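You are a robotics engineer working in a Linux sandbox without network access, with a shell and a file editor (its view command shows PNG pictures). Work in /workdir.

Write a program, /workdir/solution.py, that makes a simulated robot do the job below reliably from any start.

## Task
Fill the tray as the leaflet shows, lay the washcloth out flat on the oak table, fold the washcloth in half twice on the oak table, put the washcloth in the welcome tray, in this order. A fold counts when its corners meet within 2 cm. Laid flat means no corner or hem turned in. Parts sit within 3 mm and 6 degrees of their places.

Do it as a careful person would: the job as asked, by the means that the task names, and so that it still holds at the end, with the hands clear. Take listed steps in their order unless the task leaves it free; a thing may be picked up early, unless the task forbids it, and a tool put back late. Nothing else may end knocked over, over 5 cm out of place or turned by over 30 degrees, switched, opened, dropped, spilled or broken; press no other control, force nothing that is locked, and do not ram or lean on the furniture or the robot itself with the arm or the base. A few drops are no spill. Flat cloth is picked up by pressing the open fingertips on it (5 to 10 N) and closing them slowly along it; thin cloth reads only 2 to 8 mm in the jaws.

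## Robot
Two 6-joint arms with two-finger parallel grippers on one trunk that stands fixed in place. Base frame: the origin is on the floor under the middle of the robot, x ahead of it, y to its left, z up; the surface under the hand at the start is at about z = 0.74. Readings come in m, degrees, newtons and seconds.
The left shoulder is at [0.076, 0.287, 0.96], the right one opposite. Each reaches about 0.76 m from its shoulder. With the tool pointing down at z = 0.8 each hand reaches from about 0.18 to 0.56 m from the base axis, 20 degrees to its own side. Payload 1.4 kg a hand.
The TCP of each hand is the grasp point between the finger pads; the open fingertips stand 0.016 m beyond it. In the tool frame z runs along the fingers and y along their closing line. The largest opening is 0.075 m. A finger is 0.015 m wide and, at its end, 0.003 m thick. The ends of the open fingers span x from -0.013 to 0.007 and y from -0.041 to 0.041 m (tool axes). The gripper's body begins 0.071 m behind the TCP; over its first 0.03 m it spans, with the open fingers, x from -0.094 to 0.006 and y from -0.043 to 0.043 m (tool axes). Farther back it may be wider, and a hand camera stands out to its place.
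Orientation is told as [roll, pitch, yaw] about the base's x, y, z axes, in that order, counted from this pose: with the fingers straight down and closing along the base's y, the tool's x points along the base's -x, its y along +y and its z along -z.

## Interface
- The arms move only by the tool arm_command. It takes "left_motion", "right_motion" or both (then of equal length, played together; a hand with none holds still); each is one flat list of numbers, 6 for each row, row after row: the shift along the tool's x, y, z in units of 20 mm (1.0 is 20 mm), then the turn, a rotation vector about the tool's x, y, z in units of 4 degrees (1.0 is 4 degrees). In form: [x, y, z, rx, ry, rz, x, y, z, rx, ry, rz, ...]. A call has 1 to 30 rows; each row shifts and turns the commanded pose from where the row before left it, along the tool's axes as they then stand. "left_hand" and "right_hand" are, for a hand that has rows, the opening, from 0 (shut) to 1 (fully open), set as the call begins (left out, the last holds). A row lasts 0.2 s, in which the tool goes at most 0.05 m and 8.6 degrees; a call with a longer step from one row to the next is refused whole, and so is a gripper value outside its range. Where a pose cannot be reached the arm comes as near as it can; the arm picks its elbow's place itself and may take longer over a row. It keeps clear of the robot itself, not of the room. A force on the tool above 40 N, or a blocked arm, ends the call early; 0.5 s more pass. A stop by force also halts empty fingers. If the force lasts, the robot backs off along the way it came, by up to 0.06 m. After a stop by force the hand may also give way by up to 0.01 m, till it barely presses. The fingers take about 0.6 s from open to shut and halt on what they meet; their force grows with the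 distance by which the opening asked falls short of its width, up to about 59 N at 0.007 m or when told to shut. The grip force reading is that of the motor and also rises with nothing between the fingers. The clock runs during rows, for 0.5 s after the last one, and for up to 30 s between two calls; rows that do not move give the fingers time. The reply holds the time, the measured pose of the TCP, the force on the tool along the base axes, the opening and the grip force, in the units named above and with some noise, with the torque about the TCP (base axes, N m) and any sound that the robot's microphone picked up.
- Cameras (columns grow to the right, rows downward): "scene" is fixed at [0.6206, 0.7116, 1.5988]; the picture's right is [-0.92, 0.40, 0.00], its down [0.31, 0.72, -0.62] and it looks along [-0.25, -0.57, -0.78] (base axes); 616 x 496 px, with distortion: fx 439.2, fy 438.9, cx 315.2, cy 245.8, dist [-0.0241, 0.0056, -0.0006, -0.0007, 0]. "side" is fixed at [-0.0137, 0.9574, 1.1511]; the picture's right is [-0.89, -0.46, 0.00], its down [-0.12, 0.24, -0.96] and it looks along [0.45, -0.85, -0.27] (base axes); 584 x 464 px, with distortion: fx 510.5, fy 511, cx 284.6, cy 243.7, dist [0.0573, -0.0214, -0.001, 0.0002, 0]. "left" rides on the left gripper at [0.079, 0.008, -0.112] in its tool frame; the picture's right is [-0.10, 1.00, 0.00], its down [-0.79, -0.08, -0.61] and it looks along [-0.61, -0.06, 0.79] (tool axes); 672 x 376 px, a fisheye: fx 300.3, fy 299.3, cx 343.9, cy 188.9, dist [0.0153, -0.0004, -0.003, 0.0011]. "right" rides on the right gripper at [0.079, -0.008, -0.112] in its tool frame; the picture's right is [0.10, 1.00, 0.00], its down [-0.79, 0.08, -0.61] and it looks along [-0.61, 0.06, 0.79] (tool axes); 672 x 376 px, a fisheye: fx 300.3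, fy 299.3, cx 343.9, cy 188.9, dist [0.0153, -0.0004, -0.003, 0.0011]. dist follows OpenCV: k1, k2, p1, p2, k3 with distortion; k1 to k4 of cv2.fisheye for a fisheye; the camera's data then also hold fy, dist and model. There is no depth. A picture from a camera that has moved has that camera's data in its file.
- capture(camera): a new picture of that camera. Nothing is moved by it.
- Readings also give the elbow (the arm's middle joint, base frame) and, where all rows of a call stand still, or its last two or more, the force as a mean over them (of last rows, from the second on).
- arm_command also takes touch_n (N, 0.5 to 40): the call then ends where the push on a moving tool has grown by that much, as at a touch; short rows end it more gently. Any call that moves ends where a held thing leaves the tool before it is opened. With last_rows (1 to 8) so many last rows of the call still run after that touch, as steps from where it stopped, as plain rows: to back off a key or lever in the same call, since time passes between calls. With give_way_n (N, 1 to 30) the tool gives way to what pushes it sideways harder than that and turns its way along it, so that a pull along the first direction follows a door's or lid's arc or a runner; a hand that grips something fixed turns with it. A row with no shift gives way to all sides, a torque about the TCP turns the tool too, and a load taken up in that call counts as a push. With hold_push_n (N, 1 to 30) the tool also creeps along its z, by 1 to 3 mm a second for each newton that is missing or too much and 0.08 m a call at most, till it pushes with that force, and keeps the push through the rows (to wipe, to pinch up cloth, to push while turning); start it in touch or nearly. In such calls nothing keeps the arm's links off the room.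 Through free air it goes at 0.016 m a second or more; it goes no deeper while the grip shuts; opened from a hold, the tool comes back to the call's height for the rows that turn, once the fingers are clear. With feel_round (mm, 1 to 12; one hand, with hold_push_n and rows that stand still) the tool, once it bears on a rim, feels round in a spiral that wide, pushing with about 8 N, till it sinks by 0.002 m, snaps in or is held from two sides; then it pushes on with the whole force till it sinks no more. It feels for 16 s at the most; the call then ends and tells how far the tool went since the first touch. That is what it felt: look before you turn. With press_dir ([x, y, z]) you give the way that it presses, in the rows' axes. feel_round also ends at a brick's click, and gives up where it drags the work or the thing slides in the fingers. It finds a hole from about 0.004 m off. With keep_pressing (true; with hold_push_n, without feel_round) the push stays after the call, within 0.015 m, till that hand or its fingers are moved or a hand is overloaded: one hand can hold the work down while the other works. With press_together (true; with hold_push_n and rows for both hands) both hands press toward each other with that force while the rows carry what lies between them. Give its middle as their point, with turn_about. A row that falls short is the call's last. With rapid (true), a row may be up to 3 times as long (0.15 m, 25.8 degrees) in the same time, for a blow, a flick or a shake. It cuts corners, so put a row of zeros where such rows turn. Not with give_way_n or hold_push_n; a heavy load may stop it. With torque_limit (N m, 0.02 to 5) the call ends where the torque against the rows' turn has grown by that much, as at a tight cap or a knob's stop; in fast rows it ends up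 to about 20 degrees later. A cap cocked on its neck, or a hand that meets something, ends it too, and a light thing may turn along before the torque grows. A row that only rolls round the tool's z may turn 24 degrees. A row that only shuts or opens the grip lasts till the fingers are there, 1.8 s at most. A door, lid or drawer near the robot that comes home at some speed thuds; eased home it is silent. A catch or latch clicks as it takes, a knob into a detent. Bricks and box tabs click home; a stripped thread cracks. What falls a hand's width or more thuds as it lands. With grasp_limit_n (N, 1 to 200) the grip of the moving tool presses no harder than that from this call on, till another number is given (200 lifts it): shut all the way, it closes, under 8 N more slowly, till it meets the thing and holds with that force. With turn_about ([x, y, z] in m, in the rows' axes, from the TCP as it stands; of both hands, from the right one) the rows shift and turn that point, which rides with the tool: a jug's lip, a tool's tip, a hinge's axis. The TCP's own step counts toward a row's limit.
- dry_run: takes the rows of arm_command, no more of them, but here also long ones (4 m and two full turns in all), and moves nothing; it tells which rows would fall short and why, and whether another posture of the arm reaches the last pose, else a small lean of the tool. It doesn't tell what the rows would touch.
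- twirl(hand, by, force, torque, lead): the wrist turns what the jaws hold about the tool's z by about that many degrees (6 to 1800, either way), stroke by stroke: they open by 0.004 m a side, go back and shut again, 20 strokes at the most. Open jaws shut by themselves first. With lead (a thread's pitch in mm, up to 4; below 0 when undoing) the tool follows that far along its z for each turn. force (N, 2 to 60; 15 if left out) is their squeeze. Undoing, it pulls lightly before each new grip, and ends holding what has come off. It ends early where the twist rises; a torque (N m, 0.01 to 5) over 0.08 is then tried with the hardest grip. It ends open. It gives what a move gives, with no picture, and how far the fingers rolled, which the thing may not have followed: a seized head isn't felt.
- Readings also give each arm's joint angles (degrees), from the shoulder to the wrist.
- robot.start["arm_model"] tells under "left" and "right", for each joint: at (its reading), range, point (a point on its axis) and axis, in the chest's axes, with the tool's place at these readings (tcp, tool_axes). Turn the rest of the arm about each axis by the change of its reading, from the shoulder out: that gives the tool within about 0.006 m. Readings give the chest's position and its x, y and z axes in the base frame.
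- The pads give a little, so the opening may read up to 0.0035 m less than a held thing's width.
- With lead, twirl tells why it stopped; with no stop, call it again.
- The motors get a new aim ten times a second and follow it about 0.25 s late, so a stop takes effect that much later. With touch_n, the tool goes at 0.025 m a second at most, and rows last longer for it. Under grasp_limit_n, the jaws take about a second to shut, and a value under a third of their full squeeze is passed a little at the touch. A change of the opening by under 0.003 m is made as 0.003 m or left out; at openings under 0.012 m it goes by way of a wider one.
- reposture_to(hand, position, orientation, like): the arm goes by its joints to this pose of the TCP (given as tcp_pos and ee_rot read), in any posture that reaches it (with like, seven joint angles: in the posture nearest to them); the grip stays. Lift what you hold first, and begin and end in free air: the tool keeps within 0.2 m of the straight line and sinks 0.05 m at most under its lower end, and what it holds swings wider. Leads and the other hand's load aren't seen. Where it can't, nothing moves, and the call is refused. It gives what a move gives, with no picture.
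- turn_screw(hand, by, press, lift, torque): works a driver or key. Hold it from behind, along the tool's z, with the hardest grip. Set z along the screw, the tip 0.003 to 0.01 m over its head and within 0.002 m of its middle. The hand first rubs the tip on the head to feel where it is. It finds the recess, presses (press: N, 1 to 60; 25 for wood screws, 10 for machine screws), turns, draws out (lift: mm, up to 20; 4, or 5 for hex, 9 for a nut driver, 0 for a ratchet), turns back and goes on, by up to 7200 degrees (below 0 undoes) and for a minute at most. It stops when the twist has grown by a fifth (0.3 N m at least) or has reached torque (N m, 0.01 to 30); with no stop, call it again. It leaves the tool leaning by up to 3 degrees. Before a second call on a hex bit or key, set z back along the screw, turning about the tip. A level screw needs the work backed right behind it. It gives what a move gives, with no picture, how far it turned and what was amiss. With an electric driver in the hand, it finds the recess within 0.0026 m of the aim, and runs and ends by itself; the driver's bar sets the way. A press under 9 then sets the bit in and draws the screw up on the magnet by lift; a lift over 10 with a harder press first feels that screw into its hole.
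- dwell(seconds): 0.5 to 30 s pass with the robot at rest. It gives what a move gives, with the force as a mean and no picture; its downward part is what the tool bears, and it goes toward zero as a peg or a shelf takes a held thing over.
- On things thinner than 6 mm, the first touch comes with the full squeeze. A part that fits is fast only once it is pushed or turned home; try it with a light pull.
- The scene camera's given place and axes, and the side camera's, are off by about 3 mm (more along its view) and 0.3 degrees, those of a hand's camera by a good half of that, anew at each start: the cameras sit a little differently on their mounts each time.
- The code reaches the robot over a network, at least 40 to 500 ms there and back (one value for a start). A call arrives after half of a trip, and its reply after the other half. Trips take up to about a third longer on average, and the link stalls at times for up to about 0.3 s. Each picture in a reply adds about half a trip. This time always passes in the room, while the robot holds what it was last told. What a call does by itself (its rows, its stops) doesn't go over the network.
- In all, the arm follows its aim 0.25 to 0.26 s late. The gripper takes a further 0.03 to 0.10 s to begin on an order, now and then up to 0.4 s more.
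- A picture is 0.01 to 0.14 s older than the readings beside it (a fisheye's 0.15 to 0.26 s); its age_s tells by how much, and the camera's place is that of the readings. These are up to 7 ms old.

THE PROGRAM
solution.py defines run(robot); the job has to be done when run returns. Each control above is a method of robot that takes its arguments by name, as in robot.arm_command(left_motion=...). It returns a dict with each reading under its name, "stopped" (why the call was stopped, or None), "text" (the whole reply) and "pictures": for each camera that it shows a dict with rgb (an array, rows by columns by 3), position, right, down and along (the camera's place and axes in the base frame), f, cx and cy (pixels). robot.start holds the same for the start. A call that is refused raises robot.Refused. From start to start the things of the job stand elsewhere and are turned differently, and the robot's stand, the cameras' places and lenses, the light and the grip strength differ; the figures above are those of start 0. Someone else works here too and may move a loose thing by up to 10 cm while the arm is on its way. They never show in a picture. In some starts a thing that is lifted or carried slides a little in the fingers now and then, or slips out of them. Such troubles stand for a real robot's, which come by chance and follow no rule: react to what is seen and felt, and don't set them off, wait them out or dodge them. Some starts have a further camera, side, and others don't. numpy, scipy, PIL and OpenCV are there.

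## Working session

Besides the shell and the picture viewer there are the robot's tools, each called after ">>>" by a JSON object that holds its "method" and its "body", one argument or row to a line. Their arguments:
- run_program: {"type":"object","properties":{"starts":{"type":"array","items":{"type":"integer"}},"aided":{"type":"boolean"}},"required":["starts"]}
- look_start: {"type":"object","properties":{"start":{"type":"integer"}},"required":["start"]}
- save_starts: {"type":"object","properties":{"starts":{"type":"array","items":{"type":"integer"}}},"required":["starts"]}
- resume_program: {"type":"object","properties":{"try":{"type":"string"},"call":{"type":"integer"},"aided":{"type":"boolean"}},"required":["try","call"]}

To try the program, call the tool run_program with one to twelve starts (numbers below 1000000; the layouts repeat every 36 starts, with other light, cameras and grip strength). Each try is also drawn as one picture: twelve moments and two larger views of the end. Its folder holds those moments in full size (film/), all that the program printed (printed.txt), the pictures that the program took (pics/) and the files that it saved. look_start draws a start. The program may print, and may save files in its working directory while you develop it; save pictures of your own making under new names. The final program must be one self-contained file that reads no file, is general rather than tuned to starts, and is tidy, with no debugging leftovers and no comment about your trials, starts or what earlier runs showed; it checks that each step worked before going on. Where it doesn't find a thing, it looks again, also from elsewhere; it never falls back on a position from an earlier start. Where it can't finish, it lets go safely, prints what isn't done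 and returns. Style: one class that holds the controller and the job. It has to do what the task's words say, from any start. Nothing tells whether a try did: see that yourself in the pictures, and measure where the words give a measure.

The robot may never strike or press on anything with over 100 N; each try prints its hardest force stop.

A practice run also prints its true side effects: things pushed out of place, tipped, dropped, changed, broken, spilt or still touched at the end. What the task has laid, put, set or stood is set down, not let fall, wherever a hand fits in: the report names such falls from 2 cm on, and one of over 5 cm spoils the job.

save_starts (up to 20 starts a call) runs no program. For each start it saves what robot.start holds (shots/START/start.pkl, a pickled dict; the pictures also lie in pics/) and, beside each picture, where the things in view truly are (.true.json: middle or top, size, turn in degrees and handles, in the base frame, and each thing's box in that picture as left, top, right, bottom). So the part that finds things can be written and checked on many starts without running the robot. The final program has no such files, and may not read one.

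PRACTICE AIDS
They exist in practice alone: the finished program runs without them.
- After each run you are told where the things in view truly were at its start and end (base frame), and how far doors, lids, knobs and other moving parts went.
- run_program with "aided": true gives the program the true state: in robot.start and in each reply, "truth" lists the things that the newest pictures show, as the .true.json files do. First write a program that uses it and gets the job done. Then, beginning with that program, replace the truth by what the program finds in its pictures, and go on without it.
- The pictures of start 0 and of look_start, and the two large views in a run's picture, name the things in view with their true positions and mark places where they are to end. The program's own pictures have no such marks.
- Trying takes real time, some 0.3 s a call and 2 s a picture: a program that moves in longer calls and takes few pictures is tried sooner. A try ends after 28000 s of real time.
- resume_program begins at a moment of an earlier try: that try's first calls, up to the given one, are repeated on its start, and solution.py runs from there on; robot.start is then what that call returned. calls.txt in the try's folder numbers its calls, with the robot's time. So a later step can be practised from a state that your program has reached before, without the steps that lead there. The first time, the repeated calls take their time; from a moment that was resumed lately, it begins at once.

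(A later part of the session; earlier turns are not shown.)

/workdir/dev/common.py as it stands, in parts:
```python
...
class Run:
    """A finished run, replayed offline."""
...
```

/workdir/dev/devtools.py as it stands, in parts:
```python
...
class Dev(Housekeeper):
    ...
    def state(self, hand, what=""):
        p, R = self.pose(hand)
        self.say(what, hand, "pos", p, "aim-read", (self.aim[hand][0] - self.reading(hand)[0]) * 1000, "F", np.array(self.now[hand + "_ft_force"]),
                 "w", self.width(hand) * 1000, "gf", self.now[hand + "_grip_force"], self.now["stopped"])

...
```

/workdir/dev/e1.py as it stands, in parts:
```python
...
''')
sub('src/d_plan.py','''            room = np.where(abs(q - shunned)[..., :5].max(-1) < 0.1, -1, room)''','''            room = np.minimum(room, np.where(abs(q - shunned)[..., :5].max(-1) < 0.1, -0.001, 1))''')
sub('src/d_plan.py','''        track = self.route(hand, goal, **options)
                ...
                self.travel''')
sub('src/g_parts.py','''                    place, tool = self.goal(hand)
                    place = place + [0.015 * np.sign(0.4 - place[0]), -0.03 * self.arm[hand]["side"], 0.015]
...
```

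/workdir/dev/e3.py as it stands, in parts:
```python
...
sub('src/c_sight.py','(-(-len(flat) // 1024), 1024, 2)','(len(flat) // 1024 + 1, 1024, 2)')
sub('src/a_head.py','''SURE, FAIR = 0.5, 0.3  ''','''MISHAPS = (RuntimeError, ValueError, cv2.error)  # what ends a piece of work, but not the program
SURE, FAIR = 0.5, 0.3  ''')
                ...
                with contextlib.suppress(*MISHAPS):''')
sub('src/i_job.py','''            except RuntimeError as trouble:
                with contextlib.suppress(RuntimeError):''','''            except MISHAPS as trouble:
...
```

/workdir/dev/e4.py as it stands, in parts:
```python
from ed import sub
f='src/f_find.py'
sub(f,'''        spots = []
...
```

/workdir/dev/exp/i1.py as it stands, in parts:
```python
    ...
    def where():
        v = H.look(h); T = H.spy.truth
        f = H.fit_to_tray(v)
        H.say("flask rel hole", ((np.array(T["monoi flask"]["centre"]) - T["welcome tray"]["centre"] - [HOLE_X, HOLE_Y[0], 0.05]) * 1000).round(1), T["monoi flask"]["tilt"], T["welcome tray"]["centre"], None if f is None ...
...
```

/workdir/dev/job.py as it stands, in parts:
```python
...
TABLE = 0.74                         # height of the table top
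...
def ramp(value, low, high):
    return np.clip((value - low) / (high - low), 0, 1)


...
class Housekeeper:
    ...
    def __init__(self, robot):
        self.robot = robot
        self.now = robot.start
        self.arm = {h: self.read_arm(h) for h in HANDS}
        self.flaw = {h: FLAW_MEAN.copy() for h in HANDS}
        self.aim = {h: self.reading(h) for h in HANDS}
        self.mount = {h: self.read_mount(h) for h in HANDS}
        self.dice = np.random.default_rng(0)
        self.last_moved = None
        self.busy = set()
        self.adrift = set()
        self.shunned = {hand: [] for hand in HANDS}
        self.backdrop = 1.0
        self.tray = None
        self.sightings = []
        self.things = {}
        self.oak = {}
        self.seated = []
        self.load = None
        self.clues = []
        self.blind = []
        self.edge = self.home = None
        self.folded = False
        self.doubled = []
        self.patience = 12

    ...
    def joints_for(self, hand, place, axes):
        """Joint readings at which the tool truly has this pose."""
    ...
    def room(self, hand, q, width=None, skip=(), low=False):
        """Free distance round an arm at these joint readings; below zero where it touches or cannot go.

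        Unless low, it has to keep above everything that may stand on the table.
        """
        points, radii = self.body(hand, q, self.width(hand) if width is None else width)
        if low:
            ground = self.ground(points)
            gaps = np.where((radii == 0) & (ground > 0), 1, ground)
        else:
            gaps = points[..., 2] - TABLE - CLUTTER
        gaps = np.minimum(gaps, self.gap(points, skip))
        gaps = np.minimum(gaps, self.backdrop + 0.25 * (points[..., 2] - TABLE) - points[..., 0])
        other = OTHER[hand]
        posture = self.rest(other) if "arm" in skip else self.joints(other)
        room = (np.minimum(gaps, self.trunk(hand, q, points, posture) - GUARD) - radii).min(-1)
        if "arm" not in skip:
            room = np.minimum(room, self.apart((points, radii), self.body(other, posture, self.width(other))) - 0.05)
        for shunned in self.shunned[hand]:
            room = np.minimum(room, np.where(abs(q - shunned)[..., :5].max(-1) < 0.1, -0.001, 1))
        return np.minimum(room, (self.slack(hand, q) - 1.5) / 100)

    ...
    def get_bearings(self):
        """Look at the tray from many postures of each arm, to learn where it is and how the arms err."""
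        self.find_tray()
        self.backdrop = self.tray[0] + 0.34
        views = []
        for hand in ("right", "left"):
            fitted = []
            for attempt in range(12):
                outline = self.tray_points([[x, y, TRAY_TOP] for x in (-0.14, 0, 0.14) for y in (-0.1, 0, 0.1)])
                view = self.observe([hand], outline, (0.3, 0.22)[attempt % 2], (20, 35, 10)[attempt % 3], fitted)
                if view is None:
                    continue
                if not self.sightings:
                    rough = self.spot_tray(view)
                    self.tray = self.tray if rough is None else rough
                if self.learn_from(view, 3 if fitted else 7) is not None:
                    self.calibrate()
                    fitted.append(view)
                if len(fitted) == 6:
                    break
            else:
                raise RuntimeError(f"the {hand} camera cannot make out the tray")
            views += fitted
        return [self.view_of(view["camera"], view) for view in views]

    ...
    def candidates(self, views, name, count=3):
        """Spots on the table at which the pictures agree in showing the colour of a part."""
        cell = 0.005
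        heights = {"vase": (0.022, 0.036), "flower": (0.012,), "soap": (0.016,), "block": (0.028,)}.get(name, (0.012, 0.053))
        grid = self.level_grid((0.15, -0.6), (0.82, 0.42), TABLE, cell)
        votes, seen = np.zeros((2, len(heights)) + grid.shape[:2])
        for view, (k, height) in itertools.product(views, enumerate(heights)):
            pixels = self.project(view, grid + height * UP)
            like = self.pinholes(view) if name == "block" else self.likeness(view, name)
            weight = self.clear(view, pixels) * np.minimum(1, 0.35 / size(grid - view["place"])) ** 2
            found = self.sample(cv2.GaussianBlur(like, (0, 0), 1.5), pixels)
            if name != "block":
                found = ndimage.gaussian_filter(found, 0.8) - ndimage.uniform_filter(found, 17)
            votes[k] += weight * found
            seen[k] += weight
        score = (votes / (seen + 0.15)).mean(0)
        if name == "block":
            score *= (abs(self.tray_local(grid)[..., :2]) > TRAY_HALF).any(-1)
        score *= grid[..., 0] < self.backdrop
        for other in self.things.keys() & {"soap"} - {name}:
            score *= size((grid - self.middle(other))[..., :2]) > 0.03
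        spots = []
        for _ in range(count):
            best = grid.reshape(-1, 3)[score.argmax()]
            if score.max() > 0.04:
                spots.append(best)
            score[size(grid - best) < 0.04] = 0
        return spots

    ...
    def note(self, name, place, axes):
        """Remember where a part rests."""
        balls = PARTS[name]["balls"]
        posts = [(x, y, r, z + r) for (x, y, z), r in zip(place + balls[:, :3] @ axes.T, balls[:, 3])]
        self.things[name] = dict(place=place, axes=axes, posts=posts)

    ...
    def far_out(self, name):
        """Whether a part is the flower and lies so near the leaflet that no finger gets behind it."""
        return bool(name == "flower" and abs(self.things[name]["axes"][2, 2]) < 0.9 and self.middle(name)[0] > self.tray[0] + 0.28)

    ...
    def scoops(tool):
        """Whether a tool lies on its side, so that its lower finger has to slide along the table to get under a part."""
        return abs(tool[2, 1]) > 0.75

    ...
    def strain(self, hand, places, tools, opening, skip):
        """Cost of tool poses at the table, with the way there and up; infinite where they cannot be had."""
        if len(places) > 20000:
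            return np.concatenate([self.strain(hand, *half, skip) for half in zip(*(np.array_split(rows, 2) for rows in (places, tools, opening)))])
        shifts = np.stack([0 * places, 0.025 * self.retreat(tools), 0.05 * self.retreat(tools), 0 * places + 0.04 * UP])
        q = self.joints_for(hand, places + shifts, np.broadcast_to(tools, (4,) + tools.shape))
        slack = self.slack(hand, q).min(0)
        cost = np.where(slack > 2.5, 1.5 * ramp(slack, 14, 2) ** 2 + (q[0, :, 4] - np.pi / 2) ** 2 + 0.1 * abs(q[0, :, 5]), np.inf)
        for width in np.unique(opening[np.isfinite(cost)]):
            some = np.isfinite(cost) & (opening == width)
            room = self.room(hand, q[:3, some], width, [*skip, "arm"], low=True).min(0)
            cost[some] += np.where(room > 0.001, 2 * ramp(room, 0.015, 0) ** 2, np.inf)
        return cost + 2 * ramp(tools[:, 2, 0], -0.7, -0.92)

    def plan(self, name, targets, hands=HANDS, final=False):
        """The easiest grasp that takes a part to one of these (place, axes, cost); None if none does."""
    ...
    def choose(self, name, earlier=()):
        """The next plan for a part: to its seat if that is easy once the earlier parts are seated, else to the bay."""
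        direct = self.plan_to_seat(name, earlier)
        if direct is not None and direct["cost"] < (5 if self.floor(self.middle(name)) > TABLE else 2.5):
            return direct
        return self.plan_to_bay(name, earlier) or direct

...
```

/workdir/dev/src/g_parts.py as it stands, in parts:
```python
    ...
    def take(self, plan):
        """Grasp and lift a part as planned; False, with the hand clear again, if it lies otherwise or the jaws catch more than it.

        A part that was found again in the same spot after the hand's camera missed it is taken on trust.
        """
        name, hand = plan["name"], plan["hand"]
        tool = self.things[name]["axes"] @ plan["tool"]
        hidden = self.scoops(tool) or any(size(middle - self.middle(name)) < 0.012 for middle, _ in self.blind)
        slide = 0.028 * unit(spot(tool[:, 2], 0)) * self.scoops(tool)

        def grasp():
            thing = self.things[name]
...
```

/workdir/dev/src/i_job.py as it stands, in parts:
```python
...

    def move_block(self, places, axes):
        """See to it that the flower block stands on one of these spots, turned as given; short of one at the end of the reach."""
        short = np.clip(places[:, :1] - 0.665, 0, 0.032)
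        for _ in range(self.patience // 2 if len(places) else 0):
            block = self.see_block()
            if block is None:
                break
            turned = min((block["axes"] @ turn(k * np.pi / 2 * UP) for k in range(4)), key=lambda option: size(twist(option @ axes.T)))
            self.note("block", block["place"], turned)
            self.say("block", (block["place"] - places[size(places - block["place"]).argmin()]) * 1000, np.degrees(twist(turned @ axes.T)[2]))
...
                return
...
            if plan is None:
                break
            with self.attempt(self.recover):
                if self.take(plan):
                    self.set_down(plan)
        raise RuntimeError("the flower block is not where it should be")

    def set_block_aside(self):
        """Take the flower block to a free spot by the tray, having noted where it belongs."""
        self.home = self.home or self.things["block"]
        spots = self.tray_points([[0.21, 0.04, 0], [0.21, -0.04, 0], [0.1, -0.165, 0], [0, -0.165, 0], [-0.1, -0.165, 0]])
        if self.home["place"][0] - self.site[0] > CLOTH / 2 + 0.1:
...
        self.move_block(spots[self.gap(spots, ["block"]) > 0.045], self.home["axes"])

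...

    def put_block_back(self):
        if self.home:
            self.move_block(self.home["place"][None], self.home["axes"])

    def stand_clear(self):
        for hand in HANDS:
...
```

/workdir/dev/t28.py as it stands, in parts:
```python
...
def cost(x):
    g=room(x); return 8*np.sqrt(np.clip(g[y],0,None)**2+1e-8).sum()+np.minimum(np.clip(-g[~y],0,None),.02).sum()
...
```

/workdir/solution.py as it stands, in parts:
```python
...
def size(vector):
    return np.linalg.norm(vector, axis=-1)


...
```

```bash
cd /workdir/dev; python3 - <<'E'
def rep(p,a,b):
    s=open(p).read(); assert s.count(a)==1,a; open(p,'w').write(s.replace(a,b))
rep('src/a_head.py',"self.backdrop = 1.0","self.backdrop = np.ones(2)")
rep('src/d_plan.py',"self.backdrop = self.tray[0] + 0.34","self.backdrop = self.tray[:2] + (0.34, 0.27)")
rep('src/d_plan.py',"        gaps = np.minimum(gaps, self.backdrop + 0.25 * (points[..., 2] - TABLE) - points[..., 0])\n",
"        leaflet = self.backdrop[0] + 0.25 * (points[..., 2] - TABLE) + np.clip(points[..., 1] - self.backdrop[1], 0, 0.03)\n        gaps = np.minimum(gaps, leaflet - points[..., 0])\n")
rep('src/f_find.py',"grid[..., 0] < self.backdrop\n","grid[..., 0] < self.backdrop[0]\n")
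rep('src/g_parts.py',"cost = np.where(slack > 2.5, 1.5 * ramp(slack, 14, 2) ** 2 + (q[0, :, 4] - np.pi / 2) ** 2 + 0.1 * abs(q[0, :, 5]), np.inf)",
"cost = (9 if \"block\" in skip else 1.5) * ramp(slack, 14, 2) ** 2 + (q[0, :, 4] - np.pi / 2) ** 2 + 0.1 * abs(q[0, :, 5])\n        cost[~(slack > 2.5)] = np.inf")
rep('src/g_parts.py','''        """Whether a part is the flower and lies so near the leaflet that no finger gets behind it."""''','''        """Whether a part is the flower and lies so far off that no finger gets behind it."""''')
E
python3 build.py; cat > t170.py <<'E'
from common import *
import job as jb, copy
from job import *
R=Run('082_start179'); H=R.H; H.blind=[]; H.edge=R.state['edge']
H.__dict__.update(copy.deepcopy([e for e in R.log if e['n']==145][0]['mind']))
H.backdrop=H.tray[:2]+(.334,.27)
F=H.things['flower']
for dx in (-.01,0,.005,.01):
    H.note('flower',F['place']+[dx,0,0],F['axes'])
    p=H.choose('flower'); print(dx,p and (p['cost'].round(1),H.scoops(F['axes']@p['tool'])))
R=Run('082_start143'); H=R.H; H.blind=[]; H.edge=R.state['edge']
H.__dict__.update(copy.deepcopy([e for e in R.log if e['n']==52][0]['mind']))
H.backdrop=H.tray[:2]+(.334,.27)
B=H.things['block']; print(B['place'])
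for dx in (-.01,-.005,0,.005,.01):
    H.note('block',B['place']+[dx,0,0],B['axes'])
    p=H.plan('block',[(B['place']+[-.05,.22,0],B['axes'],0)])
    print(dx,p and (p['cost'].round(1),np.degrees(np.arccos(-p['then'][2,2])).round(),p['offset'],np.degrees(H.joints_for('left',B['place']+[dx,0,0]+B['axes']@p['offset'],B['axes']@p['tool'])).round()))
E
python3 t170.py; python3 build.py final; python3 lint.py 2>&1 | tail; diff final_v2.py ../solution.py
```

```text
-0.01 (np.float64(6.6), np.True_)
0 (np.float64(7.0), np.True_)
0.005 (np.float64(7.5), np.True_)
0.01 None
[0.706 0.085 0.739]
-0.01 (np.float64(5.2), np.float64(50.0), array([-0.007,  0.001,  0.027]), array([19., 77., 42., 15., 93.,  6.]))
-0.005 (np.float64(6.5), np.float64(50.0), array([-0.007,  0.001,  0.027]), array([19., 79., 38., 17., 93.,  6.]))
0 (np.float64(7.7), np.float64(52.0), array([-0.007,  0.001,  0.027]), array([19., 79., 39., 13., 93.,  5.]))
0.005 (np.float64(9.5), np.float64(52.0), array([-0.007,  0.001,  0.027]), array([18., 82., 34., 16., 93.,  5.]))
0.01 (np.float64(13.3), np.float64(52.0), array([-0.007,  0.001,  0.027]), array([18., 85., 28., 19., 93.,  5.]))
undefined set()
long []
no doc ['__init__', 'reading', 'within_range', 'joints', 'width', 'resample', 'move', 'given_axes', 'camera_pose', 'look', 'middle', 'sink', 'fingertips', 'put_block_back', 'stand_clear']
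165c165
<         self.backdrop = 1.0
---
>         self.backdrop = np.ones(2)
758c758,759
<         gaps = np.minimum(gaps, self.backdrop + 0.25 * (points[..., 2] - TABLE) - points[..., 0])
---
>         leaflet = self.backdrop[0] + 0.25 * (points[..., 2] - TABLE) + np.clip(points[..., 1] - self.backdrop[1], 0, 0.03)
>         gaps = np.minimum(gaps, leaflet - points[..., 0])
904c905
<         self.backdrop = self.tray[0] + 0.34
---
>         self.backdrop = self.tray[:2] + (0.34, 0.27)
1140c1141
<         score *= grid[..., 0] < self.backdrop
---
>         score *= grid[..., 0] < self.backdrop[0]
1210a1212,1215
>     def far_out(self, name):
>         """Whether a part is the flower and lies so far off that no finger gets behind it."""
>         return bool(name == "flower" and abs(self.things[name]["axes"][2, 2]) < 0.9 and self.middle(name)[0] > self.tray[0] + 0.28)
> 
1313a1319,1321
>                 if name == "block" and not skew:
>                     tools = [facing(heading(across) + flip + yaw, pitch) for yaw in (-10, 0, 10) for pitch in range(-58, -45, 2)]
>                     options += [(point - 0.009 * tool[:, 2], tool, 0.044, 0.07, 2.5) for tool in tools]
1338a1347,1351
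>             for flip, pitch, roll in itertools.product((0, 180) * self.far_out(name), range(-45, 46, 5), np.r_[-72:-53:3, 54:73:3]):
>                 tool = turn(np.radians(roll) * along) @ facing(heading(along) + flip, pitch)
>                 tip = spot(place + 0.036 * along, self.floor(place) + 0.005) + 0.009 * unit(spot(tool[:, 2], 0))
>                 if self.scoops(tool):
>                     options.append((tip - TIP * tool[:, 2] + 0.013 * tool[:, 1] * np.sign(tool[2, 1]), tool, 0.005, 0.026, 3 + abs(pitch) / 30))
1353a1367,1371
>     def scoops(tool):
>         """Whether a tool lies on its side, so that its lower finger has to slide along the table to get under a part."""
>         return abs(tool[2, 1]) > 0.75
> 
>     @staticmethod
1365c1383,1384
<         cost = np.where(slack > 2.5, 1.5 * ramp(slack, 14, 2) ** 2 + (q[0, :, 4] - np.pi / 2) ** 2 + 0.1 * abs(q[0, :, 5]), np.inf)
---
>         cost = (9 if "block" in skip else 1.5) * ramp(slack, 14, 2) ** 2 + (q[0, :, 4] - np.pi / 2) ** 2 + 0.1 * abs(q[0, :, 5])
>         cost[~(slack > 2.5)] = np.inf
1423a1443,1444
>         if self.far_out(name):
>             attitudes = [now @ turn(np.radians(roll) * UP) for roll in (0, 55, -55)]
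1470c1491,1493
<         hidden = any(size(middle - self.middle(name)) < 0.012 for middle, _ in self.blind)
---
>         tool = self.things[name]["axes"] @ plan["tool"]
>         hidden = self.scoops(tool) or any(size(middle - self.middle(name)) < 0.012 for middle, _ in self.blind)
>         slide = 0.028 * unit(spot(tool[:, 2], 0)) * self.scoops(tool)
1474c1497
<             return thing["place"] + thing["axes"] @ plan["offset"], thing["axes"] @ plan["tool"]
---
>             return thing["place"] + thing["axes"] @ plan["offset"] - slide, thing["axes"] @ plan["tool"]
1489c1512,1515
<         self.settle(hand, place, tool, 0.0015, 2)
---
>         if slide.any():
>             self.steer(hand, [(place - 0.007 * UP, tool), (place - 0.007 * UP + slide, tool)], 0.005)
>         else:
>             self.settle(hand, place, tool, 0.0015, 2)
1520c1546,1547
<         self.note(name, found - spot(across, 0) * ((centre - place) @ across) / size(across[:2]) ** 2, axes)
---
>         shove = across if self.scoops(tool) else spot(across, 0)
>         self.note(name, found - shove * ((centre - place) @ across) / (shove @ across), axes)
1823c1850,1853
<                 plan, sure = self.choose(name, earlier), False
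---
>                 sure = False
>                 if self.far_out(name) and self.unblock(name):
>                     continue
>                 plan = self.choose(name, earlier)
1827c1857
<                 if awkward and (self.unblock(name) or self.rake(name)) or plan is None:
---
>                 if awkward and (self.unblock(name) or not (plan and self.far_out(name)) and self.rake(name)) or plan is None:
2467c2497,2498
<         """See to it that the flower block stands on one of these spots, turned as given."""
---
>         """See to it that the flower block stands on one of these spots, turned as given; short of one at the end of the reach."""
>         short = np.clip(places[:, :1] - 0.665, 0, 0.032)
2474c2505
<             if size(places - block["place"]).min() < 0.025 and size(twist(turned @ axes.T)) < np.radians(15):
---
>             if (size(places - block["place"]) < 0.025 + short[:, 0] / 2).any() and size(twist(turned @ axes.T)) < np.radians(15):
2476c2507
<             plan = self.plan("block", [(place, axes, 0) for place in places])
---
>             plan = self.plan("block", [(place, axes, 0) for place in places - short * [1, 0, 0]])
2487a2519,2520
>         if self.home["place"][0] - self.site[0] > CLOTH / 2 + 0.1:
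>             spots = np.r_[spots, [self.home["place"] + [-0.05, 0.22, 0]]]
```

```bash
cd /workdir/dev; python3 - <<'E'
def rep(p,a,b):
    s=open(p).read(); assert s.count(a)==1,a; open(p,'w').write(s.replace(a,b))
p='src/i_job.py'
rep(p,'''    def move_block(self, places, axes):
        """See to it that the flower block stands on one of these spots, turned as given; short of one at the end of the reach."""
        short = np.clip(places[:, :1] - 0.665, 0, 0.032)
''','''    def move_block(self, places, axes, short=0.0):
        """See to it that the flower block stands on one of these spots, or so much short of it, turned as given."""
''')
rep(p,'''if (size(places - block["place"]) < 0.025 + short[:, 0] / 2).any() and''','''if size(places - block["place"]).min() < 0.025 + short / 2 and''')
rep(p,"places - short * [1, 0, 0]","places - [short, 0, 0]")
rep(p,'''    def put_block_back(self):
        if self.home:
            self.move_block(self.home["place"][None], self.home["axes"])
''','''    def put_block_back(self):
        """Return the flower block to its place, or a little short of it if that is at the end of the arms' reach."""
        if self.home:
            self.move_block(self.home["place"][None], self.home["axes"], np.clip(self.home["place"][0] - 0.665, 0, 0.032))
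''')
rep(p,"to a free spot by the tray, having","to a free spot by the tray or beyond the cloth, having")
rep('src/g_parts.py',"A part that was found again in the same spot after the hand's camera missed it is taken on trust.","A part that is scooped, or was found again in the same spot after the hand's camera missed it, is taken on trust.")
E
python3 build.py final; python3 lint.py 2>&1 | tail -3; cp ../solution.py final_v3.py; rm -rf src_v3; cp -r src src_v3; python3 -c "import ast;ast.parse(open('/workdir/solution.py').read())"; grep -nE "say\(|spy|truth|open\(" ../solution.py | head
```

```text
undefined set()
long []
no doc ['__init__', 'reading', 'within_range', 'joints', 'width', 'resample', 'move', 'given_axes', 'camera_pose', 'look', 'middle', 'sink', 'fingertips', 'stand_clear']
```

>>> {"method": "run_program", "body": {
  "starts": [611,647,577,578,579,586,593,597,598,604,606,607]
}}

```text
start 611: the program ran to its end; ended at 2530 s after 855 calls; force stops 0; side effects: none; picture: runs/083_start611/film.png
truly, at the start (base frame, m): monoi flask middle [0.67, -0.33, 0.779], turned -80.0 degrees; lotion flask middle [0.334, -0.397, 0.779], turned -18.0 degrees; bath salts flask middle [0.446, -0.37, 0.779], turned -168.0 degrees; guest soap middle [0.646, -0.249, 0.752], turned -56.0 degrees; bud vase middle [0.516, -0.068, 0.764], turned 166.0 degrees; tiare flower middle [0.751, 0.08, 0.751], turned -168.0 degrees; washcloth middle [0.414, 0.126, 0.757], its own corners [[0.379, 0.222, 0.743], [0.446, 0.143, 0.743], [0.53, 0.006, 0.743], [0.287, 0.107, 0.743]], 38% lying open; oak table top [0.575, 0.325, 0.74], turned -90.0 degrees; welcome tray top [0.383, -0.225, 0.746], turned -90.0 degrees; welcome tray middle [0.43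, -0.225, 0.751], turned -90.0 degrees
truly, at the end (base frame, m): monoi flask middle [0.547, -0.165, 0.785], turned -59.0 degrees; lotion flask middle [0.55, -0.212, 0.785], turned 6.0 degrees; bath salts flask middle [0.555, -0.258, 0.785], turned -152.0 degrees; guest soap middle [0.39, -0.288, 0.758], turned -82.0 degrees; bud vase middle [0.558, -0.304, 0.77], turned 139.0 degrees; tiare flower middle [0.82, 0.072, 0.751], turned 71.0 degrees; washcloth middle [0.428, 0.009, 0.753], its own corners [[0.515, 0.147, 0.763], [0.463, 0.06, 0.743], [0.521, -0.129, 0.754], [0.28, -0.001, 0.743]], 45% lying open; oak table top [0.575, 0.325, 0.74], turned -90.0 degrees; welcome tray top [0.384, -0.247, 0.746], turned -86.0 degrees; orange t-shirt middle [0.462, 0.549, 0.766], its own corners (two of the hem, then the upper outer ends) [[0.48, 0.541, 0.741], [0.446, 0.599, 0.741], [0.424, 0.636, 0.745], [0.529, 0.476, 0.741]], the middle of its top edge [0.462, 0.664, 0.741], 24% lying open; welcome tray middle [0.431, -0.244, 0.751], turned -86.0 degrees
Stopped, as the flower is not in its place. Not done: filling the tray, making room for the washcloth, flattening and folding the washcloth, putting it in the tray, seeing to the flower block, checking the tray, standing clear

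start 647: the program ran to its end; ended at 2990 s after 1086 calls; force stops 0; side effects: none; picture: runs/083_start647/film.png
truly, at the start (base frame, m): monoi flask middle [0.67, -0.33, 0.779], turned -80.0 degrees; lotion flask middle [0.334, -0.397, 0.779], turned -18.0 degrees; bath salts flask middle [0.446, -0.37, 0.779], turned -168.0 degrees; guest soap middle [0.646, -0.249, 0.752], turned -56.0 degrees; bud vase middle [0.516, -0.068, 0.764], turned 166.0 degrees; tiare flower middle [0.751, 0.08, 0.751], turned -168.0 degrees; washcloth middle [0.414, 0.126, 0.757], its own corners [[0.379, 0.222, 0.743], [0.446, 0.143, 0.743], [0.53, 0.006, 0.743], [0.287, 0.107, 0.743]], 38% lying open; oak table top [0.575, 0.325, 0.74], turned -90.0 degrees; welcome tray top [0.383, -0.225, 0.746], turned -90.0 degrees; welcome tray middle [0.43, -0.225, 0.751], turned -90.0 degrees
truly, at the end (base frame, m): monoi flask middle [0.542, -0.173, 0.785], turned -58.0 degrees; lotion flask middle [0.547, -0.219, 0.785], turned -2.0 degrees; bath salts flask middle [0.55, -0.266, 0.785], turned -149.0 degrees; guest soap middle [0.383, -0.299, 0.758], turned -84.0 degrees; bud vase middle [0.322, -0.202, 0.77], turned 150.0 degrees; tiare flower middle [0.751, 0.08, 0.751], turned -168.0 degrees; washcloth middle [0.435, 0.018, 0.749], its own corners [[0.534, -0.097, 0.743], [0.535, -0.05, 0.762], [0.436, 0.217, 0.743], [0.269, 0.003, 0.744]], 63% lying open; oak table top [0.575, 0.325, 0.74], turned -90.0 degrees; welcome tray top [0.379, -0.256, 0.746], turned -86.0 degrees; orange t-shirt middle [0.462, 0.549, 0.766], its own corners (two of the hem, then the upper outer ends) [[0.48, 0.541, 0.741], [0.446, 0.599, 0.741], [0.424, 0.636, 0.745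], [0.529, 0.476, 0.741]], the middle of its top edge [0.462, 0.664, 0.741], 24% lying open; welcome tray middle [0.426, -0.253, 0.751], turned -86.0 degrees
Stopped, as the vase is not in its place. Not done: filling the tray, making room for the washcloth, flattening and folding the washcloth, putting it in the tray, seeing to the flower block, checking the tray, standing clear

start 577: the program ran to its end; ended at 1127 s after 563 calls; force stops 0; side effects: none; picture: runs/083_start577/film.png
truly, at the start (base frame, m): monoi flask middle [0.455, -0.381, 0.779], turned 1.0 degrees; lotion flask middle [0.398, -0.388, 0.779], turned -7.0 degrees; bath salts flask middle [0.281, -0.31, 0.779], turned -104.0 degrees; guest soap middle [0.535, -0.388, 0.752], turned -165.0 degrees; bud vase middle [0.626, -0.401, 0.764], turned -44.0 degrees; tiare flower middle [0.675, 0.135, 0.751], turned -84.0 degrees; washcloth middle [0.449, 0.02, 0.758], its own corners [[0.414, 0.113, 0.743], [0.476, 0.035, 0.743], [0.573, -0.05, 0.743], [0.416, 0.014, 0.768]], 33% lying open; oak table top [0.625, 0.325, 0.74], turned -90.0 degrees; welcome tray top [0.433, -0.225, 0.746], turned -90.0 degrees; welcome tray middle [0.48, -0.225, 0.751], turned -90.0 degrees
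truly, at the end (base frame, m): monoi flask middle [0.597, -0.165, 0.785], turned 28.0 degrees; lotion flask middle [0.597, -0.212, 0.785], turned 13.0 degrees; bath salts flask middle [0.599, -0.259, 0.785], turned -40.0 degrees; guest soap middle [0.552, -0.236, 0.764], turned -89.0 degrees; bud vase middle [0.6, -0.305, 0.77], turned -38.0 degrees; tiare flower middle [0.6, -0.305, 0.791], turned -103.0 degrees; washcloth middle [0.437, -0.237, 0.762], its own corners [[0.506, -0.176, 0.773], [0.501, -0.164, 0.762], [0.504, -0.171, 0.755], [0.503, -0.169, 0.749]], 24% lying open; oak table top [0.625, 0.325, 0.74], turned -90.0 degrees; welcome tray top [0.429, -0.238, 0.746], turned -89.0 degrees; orange t-shirt middle [0.512, 0.549, 0.766], its own corners (two of the hem, then the upper outer ends) [[0.53, 0.541, 0.741], [0.496, 0.599, 0.741], [0.474, 0.636, 0.745], [0.579, 0.476, 0.741]], the middle of its top edge [0.512, 0.664, 0.741], 24% lying open; welcome tray middle [0.476, -0.237, 0.751], turned -89.0 degrees
The tray is filled and holds the folded washcloth.

start 578: the program ran to its end; ended at 732 s after 344 calls; force stops 0; side effects: none; picture: runs/083_start578/film.png
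truly, at the start (base frame, m): monoi flask middle [0.57, -0.413, 0.779], turned -4.0 degrees; lotion flask middle [0.284, -0.101, 0.779], turned 36.0 degrees; bath salts flask middle [0.321, -0.497, 0.779], turned 110.0 degrees; guest soap middle [0.409, -0.483, 0.752], turned -86.0 degrees; bud vase middle [0.503, -0.156, 0.764], turned 74.0 degrees; tiare flower middle [0.622, -0.193, 0.751], turned -72.0 degrees; washcloth middle [0.376, -0.016, 0.758], its own corners [[0.353, 0.076, 0.743], [0.408, -0.004, 0.743], [0.492, -0.113, 0.743], [0.249, -0.022, 0.743]], 34% lying open; oak table top [0.525, 0.225, 0.74], turned -90.0 degrees; welcome tray top [0.333, -0.325, 0.746], turned -90.0 degrees; welcome tray middle [0.38, -0.325, 0.751], turned -90.0 degrees; flower block middle [0.575, -0.095, 0.754], turned -90.0 degrees
truly, at the end (base frame, m): monoi flask middle [0.502, -0.255, 0.785], turned 16.0 degrees; lotion flask middle [0.502, -0.302, 0.785], turned -25.0 degrees; bath salts flask middle [0.502, -0.348, 0.785], turned 153.0 degrees; guest soap middle [0.456, -0.326, 0.764], turned -90.0 degrees; bud vase middle [0.501, -0.395, 0.77], turned 51.0 degrees; tiare flower middle [0.502, -0.396, 0.791], turned 120.0 degrees; washcloth middle [0.346, -0.335, 0.759], its own corners [[0.403, -0.259, 0.75], [0.41, -0.263, 0.771], [0.405, -0.251, 0.763], [0.403, -0.254, 0.756]], 26% lying open; oak table top [0.525, 0.225, 0.74], turned -90.0 degrees; welcome tray top [0.333, -0.325, 0.746], turned -90.0 degrees; orange t-shirt middle [0.412, 0.449, 0.766], its own corners (two of the hem, then the upper outer ends) [[0.43, 0.441, 0.741], [0.396, 0.5, 0.741], [0.374, 0.536, 0.745], [0.479, 0.376, 0.741]], the middle of its top edge [0.412, 0.564, 0.741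], 24% lying open; welcome tray middle [0.38, -0.325, 0.751], turned -90.0 degrees
The tray is filled and holds the folded washcloth.

start 579: the program ran to its end; ended at 1237 s after 571 calls; force stops 0; side effects: none; picture: runs/083_start579/film.png
truly, at the start (base frame, m): monoi flask middle [0.4, -0.434, 0.779], turned -123.0 degrees; lotion flask middle [0.262, -0.445, 0.779], turned -99.0 degrees; bath salts flask middle [0.325, -0.434, 0.779], turned -59.0 degrees; guest soap middle [0.528, -0.428, 0.752], turned -97.0 degrees; bud vase middle [0.577, -0.147, 0.764], turned 54.0 degrees; tiare flower middle [0.489, 0.011, 0.751], turned -36.0 degrees; washcloth middle [0.308, 0.011, 0.76], its own corners [[0.263, 0.103, 0.743], [0.347, 0.028, 0.743], [0.437, -0.069, 0.764], [0.189, -0.02, 0.743]], 35% lying open; oak table top [0.525, 0.275, 0.74], turned -90.0 degrees; welcome tray top [0.333, -0.275, 0.746], turned -90.0 degrees; flower block middle [0.53, -0.051, 0.754], turned -88.0 degrees; welcome tray middle [0.38, -0.275, 0.751], turned -90.0 degrees
truly, at the end (base frame, m): monoi flask middle [0.505, -0.205, 0.785], turned -88.0 degrees; lotion flask middle [0.504, -0.253, 0.785], turned -43.0 degrees; bath salts flask middle [0.504, -0.299, 0.785], turned -30.0 degrees; guest soap middle [0.457, -0.274, 0.764], turned -90.0 degrees; bud vase middle [0.501, -0.345, 0.77], turned 41.0 degrees; tiare flower middle [0.503, -0.345, 0.791], turned 26.0 degrees; washcloth middle [0.338, -0.279, 0.758], its own corners [[0.404, -0.209, 0.749], [0.402, -0.201, 0.755], [0.4, -0.196, 0.76], [0.396, -0.206, 0.771]], 26% lying open; oak table top [0.525, 0.275, 0.74], turned -90.0 degrees; welcome tray top [0.334, -0.273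, 0.746], turned -91.0 degrees; orange t-shirt middle [0.412, 0.499, 0.766], its own corners (two of the hem, then the upper outer ends) [[0.43, 0.491, 0.741], [0.396, 0.55, 0.741], [0.374, 0.586, 0.745], [0.479, 0.426, 0.741]], the middle of its top edge [0.412, 0.614, 0.741], 24% lying open; welcome tray middle [0.381, -0.274, 0.751], turned -91.0 degrees
The tray is filled and holds the folded washcloth.

start 586: the program ran to its end; ended at 851 s after 477 calls; force stops 0; side effects: none; picture: runs/083_start586/film.png
truly, at the start (base frame, m): monoi flask middle [0.596, -0.223, 0.779], turned -72.0 degrees; lotion flask middle [0.248, -0.447, 0.779], turned 32.0 degrees; bath salts flask middle [0.323, -0.42, 0.779], turned -36.0 degrees; guest soap middle [0.487, -0.435, 0.752], turned -148.0 degrees; bud vase middle [0.497, 0.078, 0.764], turned 65.0 degrees; tiare flower middle [0.575, -0.072, 0.751], turned -88.0 degrees; washcloth middle [0.326, -0.012, 0.757], its own corners [[0.288, 0.078, 0.743], [0.358, 0.004, 0.743], [0.441, -0.105, 0.784], [0.2, -0.035, 0.743]], 36% lying open; oak table top [0.525, 0.275, 0.74], turned -90.0 degrees; welcome tray top [0.333, -0.275, 0.746], turned -90.0 degrees; welcome tray middle [0.38, -0.275, 0.751], turned -90.0 degrees; flower block middle [0.551, -0.034, 0.754], turned -126.0 degrees
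truly, at the end (base frame, m): monoi flask middle [0.501, -0.205, 0.785], turned -66.0 degrees; lotion flask middle [0.502, -0.251, 0.785], turned 119.0 degrees; bath salts flask middle [0.501, -0.299, 0.785], turned -7.0 degrees; guest soap middle [0.456, -0.275, 0.764], turned -90.0 degrees; bud vase middle [0.501, -0.345, 0.77], turned 21.0 degrees; tiare flower middle [0.502, -0.345, 0.791], turned -124.0 degrees; washcloth middle [0.339, -0.271, 0.76], its own corners [[0.407, -0.201, 0.75], [0.41, -0.217, 0.771], [0.4, -0.194, 0.761], [0.409, -0.201, 0.757]], 26% lying open; oak table top [0.525, 0.275, 0.74], turned -90.0 degrees; welcome tray top [0.333, -0.275, 0.746], turned -90.0 degrees; orange t-shirt middle [0.412, 0.499, 0.766], its own corners (two of the hem, then the upper outer ends) [[0.43, 0.491, 0.741], [0.396, 0.55, 0.741], [0.374, 0.586, 0.745], [0.479, 0.426, 0.741]], the middle of its top edge [0.412, 0.614, 0.741], 24% lying open; welcome tray middle [0.38, -0.275, 0.751], turned -90.0 degrees
The tray is filled and holds the folded washcloth.

start 593: the program ran to its end; ended at 1664 s after 842 calls; force stops 0; side effects: none; picture: runs/083_start593/film.png
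truly, at the start (base frame, m): monoi flask middle [0.579, -0.193, 0.779], turned 50.0 degrees; lotion flask middle [0.238, -0.337, 0.779], turned 94.0 degrees; bath salts flask middle [0.526, -0.335, 0.779], turned 87.0 degrees; guest soap middle [0.435, -0.325, 0.752], turned 42.0 degrees; bud vase middle [0.576, -0.28, 0.764], turned -15.0 degrees; tiare flower middle [0.54, 0.001, 0.751], turned -44.0 degrees; washcloth middle [0.31, 0.102, 0.757], its own corners [[0.272, 0.2, 0.743], [0.342, 0.12, 0.743], [0.435, 0.009, 0.743], [0.185, 0.052, 0.743]], 39% lying open; oak table top [0.525, 0.375, 0.74], turned -90.0 degrees; welcome tray top [0.333, -0.175, 0.746], turned -90.0 degrees; flower block middle [0.575, 0.055, 0.754], turned -90.0 degrees; welcome tray middle [0.38, -0.175, 0.751], turned -90.0 degrees
truly, at the end (base frame, m): monoi flask middle [0.498, -0.109, 0.785], turned 66.0 degrees; lotion flask middle [0.499, -0.157, 0.785], turned -167.0 degrees; bath salts flask middle [0.5, -0.203, 0.785], turned 99.0 degrees; guest soap middle [0.453, -0.18, 0.764], turned 90.0 degrees; bud vase middle [0.5, -0.25, 0.77], turned -18.0 degrees; tiare flower middle [0.5, -0.251, 0.791], turned 116.0 degrees; washcloth middle [0.337, -0.195, 0.761], its own corners [[0.396, -0.108, 0.749], [0.396, -0.127, 0.778], [0.381, -0.115, 0.762], [0.392, -0.116, 0.755]], 26% lying open; oak table top [0.525, 0.375, 0.74], turned -90.0 degrees; welcome tray top [0.33, -0.18, 0.746], turned -90.0 degrees; orange t-shirt middle [0.412, 0.599, 0.766], its own corners (two of the hem, then the upper outer ends) [[0.43, 0.591, 0.741], [0.396, 0.65, 0.741], [0.374, 0.686, 0.745], [0.478, 0.526, 0.741]], the middle of its top edge [0.412, 0.714, 0.741], 24% lying open
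The tray is filled and holds the folded washcloth.

start 597: the program ran to its end; ended at 1069 s after 542 calls; force stops 0; side effects: none; picture: runs/083_start597/film.png
truly, at the start (base frame, m): monoi flask middle [0.354, -0.338, 0.779], turned 60.0 degrees; lotion flask middle [0.236, -0.332, 0.779], turned 129.0 degrees; bath salts flask middle [0.299, -0.319, 0.779], turned -20.0 degrees; guest soap middle [0.505, -0.346, 0.752], turned 2.0 degrees; bud vase middle [0.59, -0.09, 0.764], turned -80.0 degrees; tiare flower middle [0.507, 0.144, 0.751], turned 0.0 degrees; washcloth middle [0.374, 0.174, 0.761], its own corners [[0.387, 0.26, 0.743], [0.393, 0.159, 0.742], [0.442, 0.064, 0.744], [0.297, 0.241, 0.756]], 25% lying open; oak table top [0.525, 0.375, 0.74], turned -90.0 degrees; welcome tray top [0.333, -0.175, 0.746], turned -90.0 degrees; welcome tray middle [0.38, -0.175, 0.751], turned -90.0 degrees; flower block middle [0.468, 0.135, 0.754], turned -72.0 degrees
truly, at the end (base frame, m): monoi flask middle [0.506, -0.105, 0.785], turned 85.0 degrees; lotion flask middle [0.503, -0.152, 0.785], turned -143.0 degrees; bath salts flask middle [0.502, -0.2, 0.785], turned 15.0 degrees; guest soap middle [0.456, -0.174, 0.764], turned -91.0 degrees; bud vase middle [0.501, -0.246, 0.77], turned -75.0 degrees; tiare flower middle [0.5, -0.245, 0.791], turned -135.0 degrees; washcloth middle [0.339, -0.171, 0.759], its own corners [[0.409, -0.102, 0.749], [0.409, -0.105, 0.774], [0.411, -0.095, 0.761], [0.407, -0.098, 0.755]], 25% lying open; oak table top [0.525, 0.375, 0.74], turned -90.0 degrees; welcome tray top [0.334, -0.171, 0.746], turned -91.0 degrees; orange t-shirt middle [0.412, 0.599, 0.766], its own corners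 (two of the hem, then the upper outer ends) [[0.43, 0.591, 0.741], [0.396, 0.65, 0.741], [0.374, 0.686, 0.745], [0.479, 0.526, 0.741]], the middle of its top edge [0.412, 0.714, 0.741], 24% lying open
The tray is filled and holds the folded washcloth.

start 598: the program ran to its end; ended at 734 s after 425 calls; force stops 0; side effects: none; picture: runs/083_start598/film.png
truly, at the start (base frame, m): monoi flask middle [0.584, -0.38, 0.779], turned -172.0 degrees; lotion flask middle [0.524, -0.407, 0.779], turned 127.0 degrees; bath salts flask middle [0.43, -0.372, 0.779], turned 17.0 degrees; guest soap middle [0.645, -0.062, 0.752], turned 176.0 degrees; bud vase middle [0.386, -0.016, 0.764], turned 97.0 degrees; tiare flower middle [0.687, -0.261, 0.751], turned 50.0 degrees; washcloth middle [0.441, 0.136, 0.763], its own corners [[0.421, 0.219, 0.743], [0.467, 0.132, 0.743], [0.552, 0.047, 0.753], [0.324, 0.163, 0.75]], 24% lying open; oak table top [0.625, 0.325, 0.74], turned -90.0 degrees; welcome tray top [0.433, -0.225, 0.746], turned -90.0 degrees; welcome tray middle [0.48, -0.225, 0.751], turned -90.0 degrees
truly, at the end (base frame, m): monoi flask middle [0.602, -0.156, 0.785], turned -145.0 degrees; lotion flask middle [0.603, -0.203, 0.785], turned 138.0 degrees; bath salts flask middle [0.604, -0.25, 0.785], turned 22.0 degrees; guest soap middle [0.558, -0.227, 0.764], turned 91.0 degrees; bud vase middle [0.605, -0.297, 0.77], turned 56.0 degrees; tiare flower middle [0.605, -0.295, 0.791], turned -115.0 degrees; washcloth middle [0.439, -0.216, 0.76], its own corners [[0.503, -0.146, 0.749], [0.503, -0.147, 0.772], [0.505, -0.14, 0.764], [0.504, -0.143, 0.754]], 25% lying open; oak table top [0.625, 0.325, 0.74],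 turned -90.0 degrees; welcome tray top [0.435, -0.228, 0.746], turned -89.0 degrees; orange t-shirt middle [0.512, 0.549, 0.766], its own corners (two of the hem, then the upper outer ends) [[0.53, 0.541, 0.741], [0.496, 0.599, 0.741], [0.474, 0.636, 0.745], [0.579, 0.476, 0.741]], the middle of its top edge [0.512, 0.664, 0.741], 24% lying open
The tray is filled and holds the folded washcloth.

start 604: the program ran to its end; ended at 1099 s after 600 calls; force stops 0; side effects: none; picture: runs/083_start604/film.png
truly, at the start (base frame, m): monoi flask middle [0.355, -0.467, 0.779], turned -126.0 degrees; lotion flask middle [0.473, -0.441, 0.779], turned 93.0 degrees; bath salts flask middle [0.548, -0.459, 0.779], turned 92.0 degrees; guest soap middle [0.705, -0.415, 0.752], turned -77.0 degrees; bud vase middle [0.598, -0.061, 0.764], turned 26.0 degrees; tiare flower middle [0.692, -0.011, 0.751], turned -49.0 degrees; washcloth middle [0.417, -0.03, 0.76], its own corners [[0.384, 0.06, 0.743], [0.455, -0.017, 0.744], [0.53, -0.137, 0.76], [0.304, -0.04, 0.743]], 35% lying open; oak table top [0.625, 0.275, 0.74], turned -90.0 degrees; welcome tray top [0.433, -0.275, 0.746], turned -90.0 degrees; welcome tray middle [0.48, -0.275, 0.751], turned -90.0 degrees
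truly, at the end (base frame, m): monoi flask middle [0.603, -0.205, 0.785], turned -87.0 degrees; lotion flask middle [0.602, -0.252, 0.785], turned 106.0 degrees; bath salts flask middle [0.602, -0.299, 0.785], turned 98.0 degrees; guest soap middle [0.557, -0.275, 0.764], turned -90.0 degrees; bud vase middle [0.604, -0.345, 0.77], turned -4.0 degrees; tiare flower middle [0.605, -0.344, 0.791], turned -136.0 degrees; washcloth middle [0.446, -0.279, 0.76], its own corners [[0.504, -0.2, 0.755], [0.507, -0.196, 0.764], [0.509, -0.209, 0.773], [0.499, -0.2, 0.749]], 25% lying open; oak table top [0.625, 0.275, 0.74], turned -90.0 degrees; welcome tray top [0.434, -0.275, 0.746], turned -90.0 degrees; orange t-shirt middle [0.512, 0.499, 0.766], its own corners (two of the hem, then the upper outer ends) [[0.53, 0.491, 0.741], [0.496, 0.549, 0.741], [0.474, 0.586, 0.745], [0.579, 0.426, 0.741]], the middle of its top edge [0.512, 0.614, 0.741], 24% lying open; welcome tray middle [0.481, -0.275, 0.751], turned -90.0 degrees
The tray is filled and holds the folded washcloth.

start 606: the program ran to its end; ended at 1978 s after 844 calls; force stops 0; side effects: none; picture: runs/083_start606/film.png
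truly, at the start (base frame, m): monoi flask middle [0.348, -0.405, 0.779], turned -178.0 degrees; lotion flask middle [0.551, -0.401, 0.779], turned 168.0 degrees; bath salts flask middle [0.418, -0.397, 0.779], turned -116.0 degrees; guest soap middle [0.633, -0.366, 0.752], turned -3.0 degrees; bud vase middle [0.546, -0.01, 0.764], turned 103.0 degrees; tiare flower middle [0.643, 0.043, 0.751], turned -57.0 degrees; washcloth middle [0.398, 0.013, 0.759], its own corners [[0.409, 0.109, 0.743], [0.432, 0.004, 0.743], [0.449, -0.06, 0.771], [0.286, 0.062, 0.743]], 33% lying open; oak table top [0.575, 0.325, 0.74], turned -90.0 degrees; welcome tray top [0.383, -0.225, 0.746], turned -90.0 degrees; welcome tray middle [0.43, -0.225, 0.751], turned -90.0 degrees; flower block middle [0.585, 0.061, 0.754], turned -71.0 degrees
truly, at the end (base frame, m): monoi flask middle [0.552, -0.156, 0.785], turned -142.0 degrees; lotion flask middle [0.554, -0.202, 0.785], turned 179.0 degrees; bath salts flask middle [0.553, -0.25, 0.785], turned -92.0 degrees; guest soap middle [0.507, -0.226, 0.764], turned -88.0 degrees; bud vase middle [0.555, -0.296, 0.77], turned 85.0 degrees; tiare flower middle [0.556, -0.294, 0.791], turned 126.0 degrees; washcloth middle [0.386, -0.248, 0.761], its own corners [[0.446, -0.178, 0.769], [0.441, -0.17, 0.75], [0.443, -0.173, 0.757], [0.441, -0.165, 0.763]], 25% lying open; oak table top [0.575, 0.325, 0.74], turned -90.0 degrees; welcome tray top [0.384, -0.229, 0.746], turned -89.0 degrees; orange t-shirt middle [0.462, 0.549, 0.766], its own corners (two of the hem, then the upper outer ends) [[0.48, 0.541, 0.741], [0.446, 0.599, 0.741], [0.424, 0.636, 0.745], [0.529, 0.476, 0.741]], the middle of its top edge [0.462, 0.664,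 0.741], 24% lying open; welcome tray middle [0.431, -0.228, 0.751], turned -89.0 degrees
The tray is filled and holds the folded washcloth.

start 607: the program ran to its end; ended at 1164 s after 602 calls; force stops 0; side effects: none; picture: runs/083_start607/film.png
truly, at the start (base frame, m): monoi flask middle [0.487, -0.437, 0.779], turned -145.0 degrees; lotion flask middle [0.301, -0.465, 0.779], turned -160.0 degrees; bath salts flask middle [0.586, -0.463, 0.779], turned 61.0 degrees; guest soap middle [0.69, -0.409, 0.752], turned -23.0 degrees; bud vase middle [0.549, 0.088, 0.764], turned -28.0 degrees; tiare flower middle [0.7, -0.2, 0.751], turned -88.0 degrees; washcloth middle [0.4, 0.021, 0.761], its own corners [[0.382, 0.109, 0.743], [0.427, 0.021, 0.743], [0.506, -0.079, 0.743], [0.341, 0.06, 0.753]], 25% lying open; oak table top [0.625, 0.275, 0.74], turned -90.0 degrees; welcome tray top [0.433, -0.275, 0.746], turned -90.0 degrees; welcome tray middle [0.48, -0.275, 0.751], turned -90.0 degrees
truly, at the end (base frame, m): monoi flask middle [0.604, -0.206, 0.785], turned -116.0 degrees; lotion flask middle [0.603, -0.252, 0.785], turned -122.0 degrees; bath salts flask middle [0.604, -0.299, 0.785], turned 83.0 degrees; guest soap middle [0.556, -0.275, 0.764], turned -90.0 degrees; bud vase middle [0.603, -0.347, 0.77], turned -55.0 degrees; tiare flower middle [0.604, -0.346, 0.791], turned -125.0 degrees; washcloth middle [0.442, -0.281, 0.76], its own corners [[0.487, -0.197, 0.749], [0.497, -0.201, 0.773], [0.486, -0.195, 0.762], [0.488, -0.196, 0.755]], 25% lying open; oak table top [0.625, 0.275, 0.74], turned -90.0 degrees; welcome tray top [0.434, -0.276, 0.746], turned -90.0 degrees; orange t-shirt middle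 [0.512, 0.499, 0.766], its own corners (two of the hem, then the upper outer ends) [[0.53, 0.491, 0.741], [0.496, 0.549, 0.741], [0.474, 0.586, 0.745], [0.579, 0.426, 0.741]], the middle of its top edge [0.512, 0.614, 0.741], 24% lying open; welcome tray middle [0.481, -0.276, 0.751], turned -90.0 degrees
The tray is filled and holds the folded washcloth.
```

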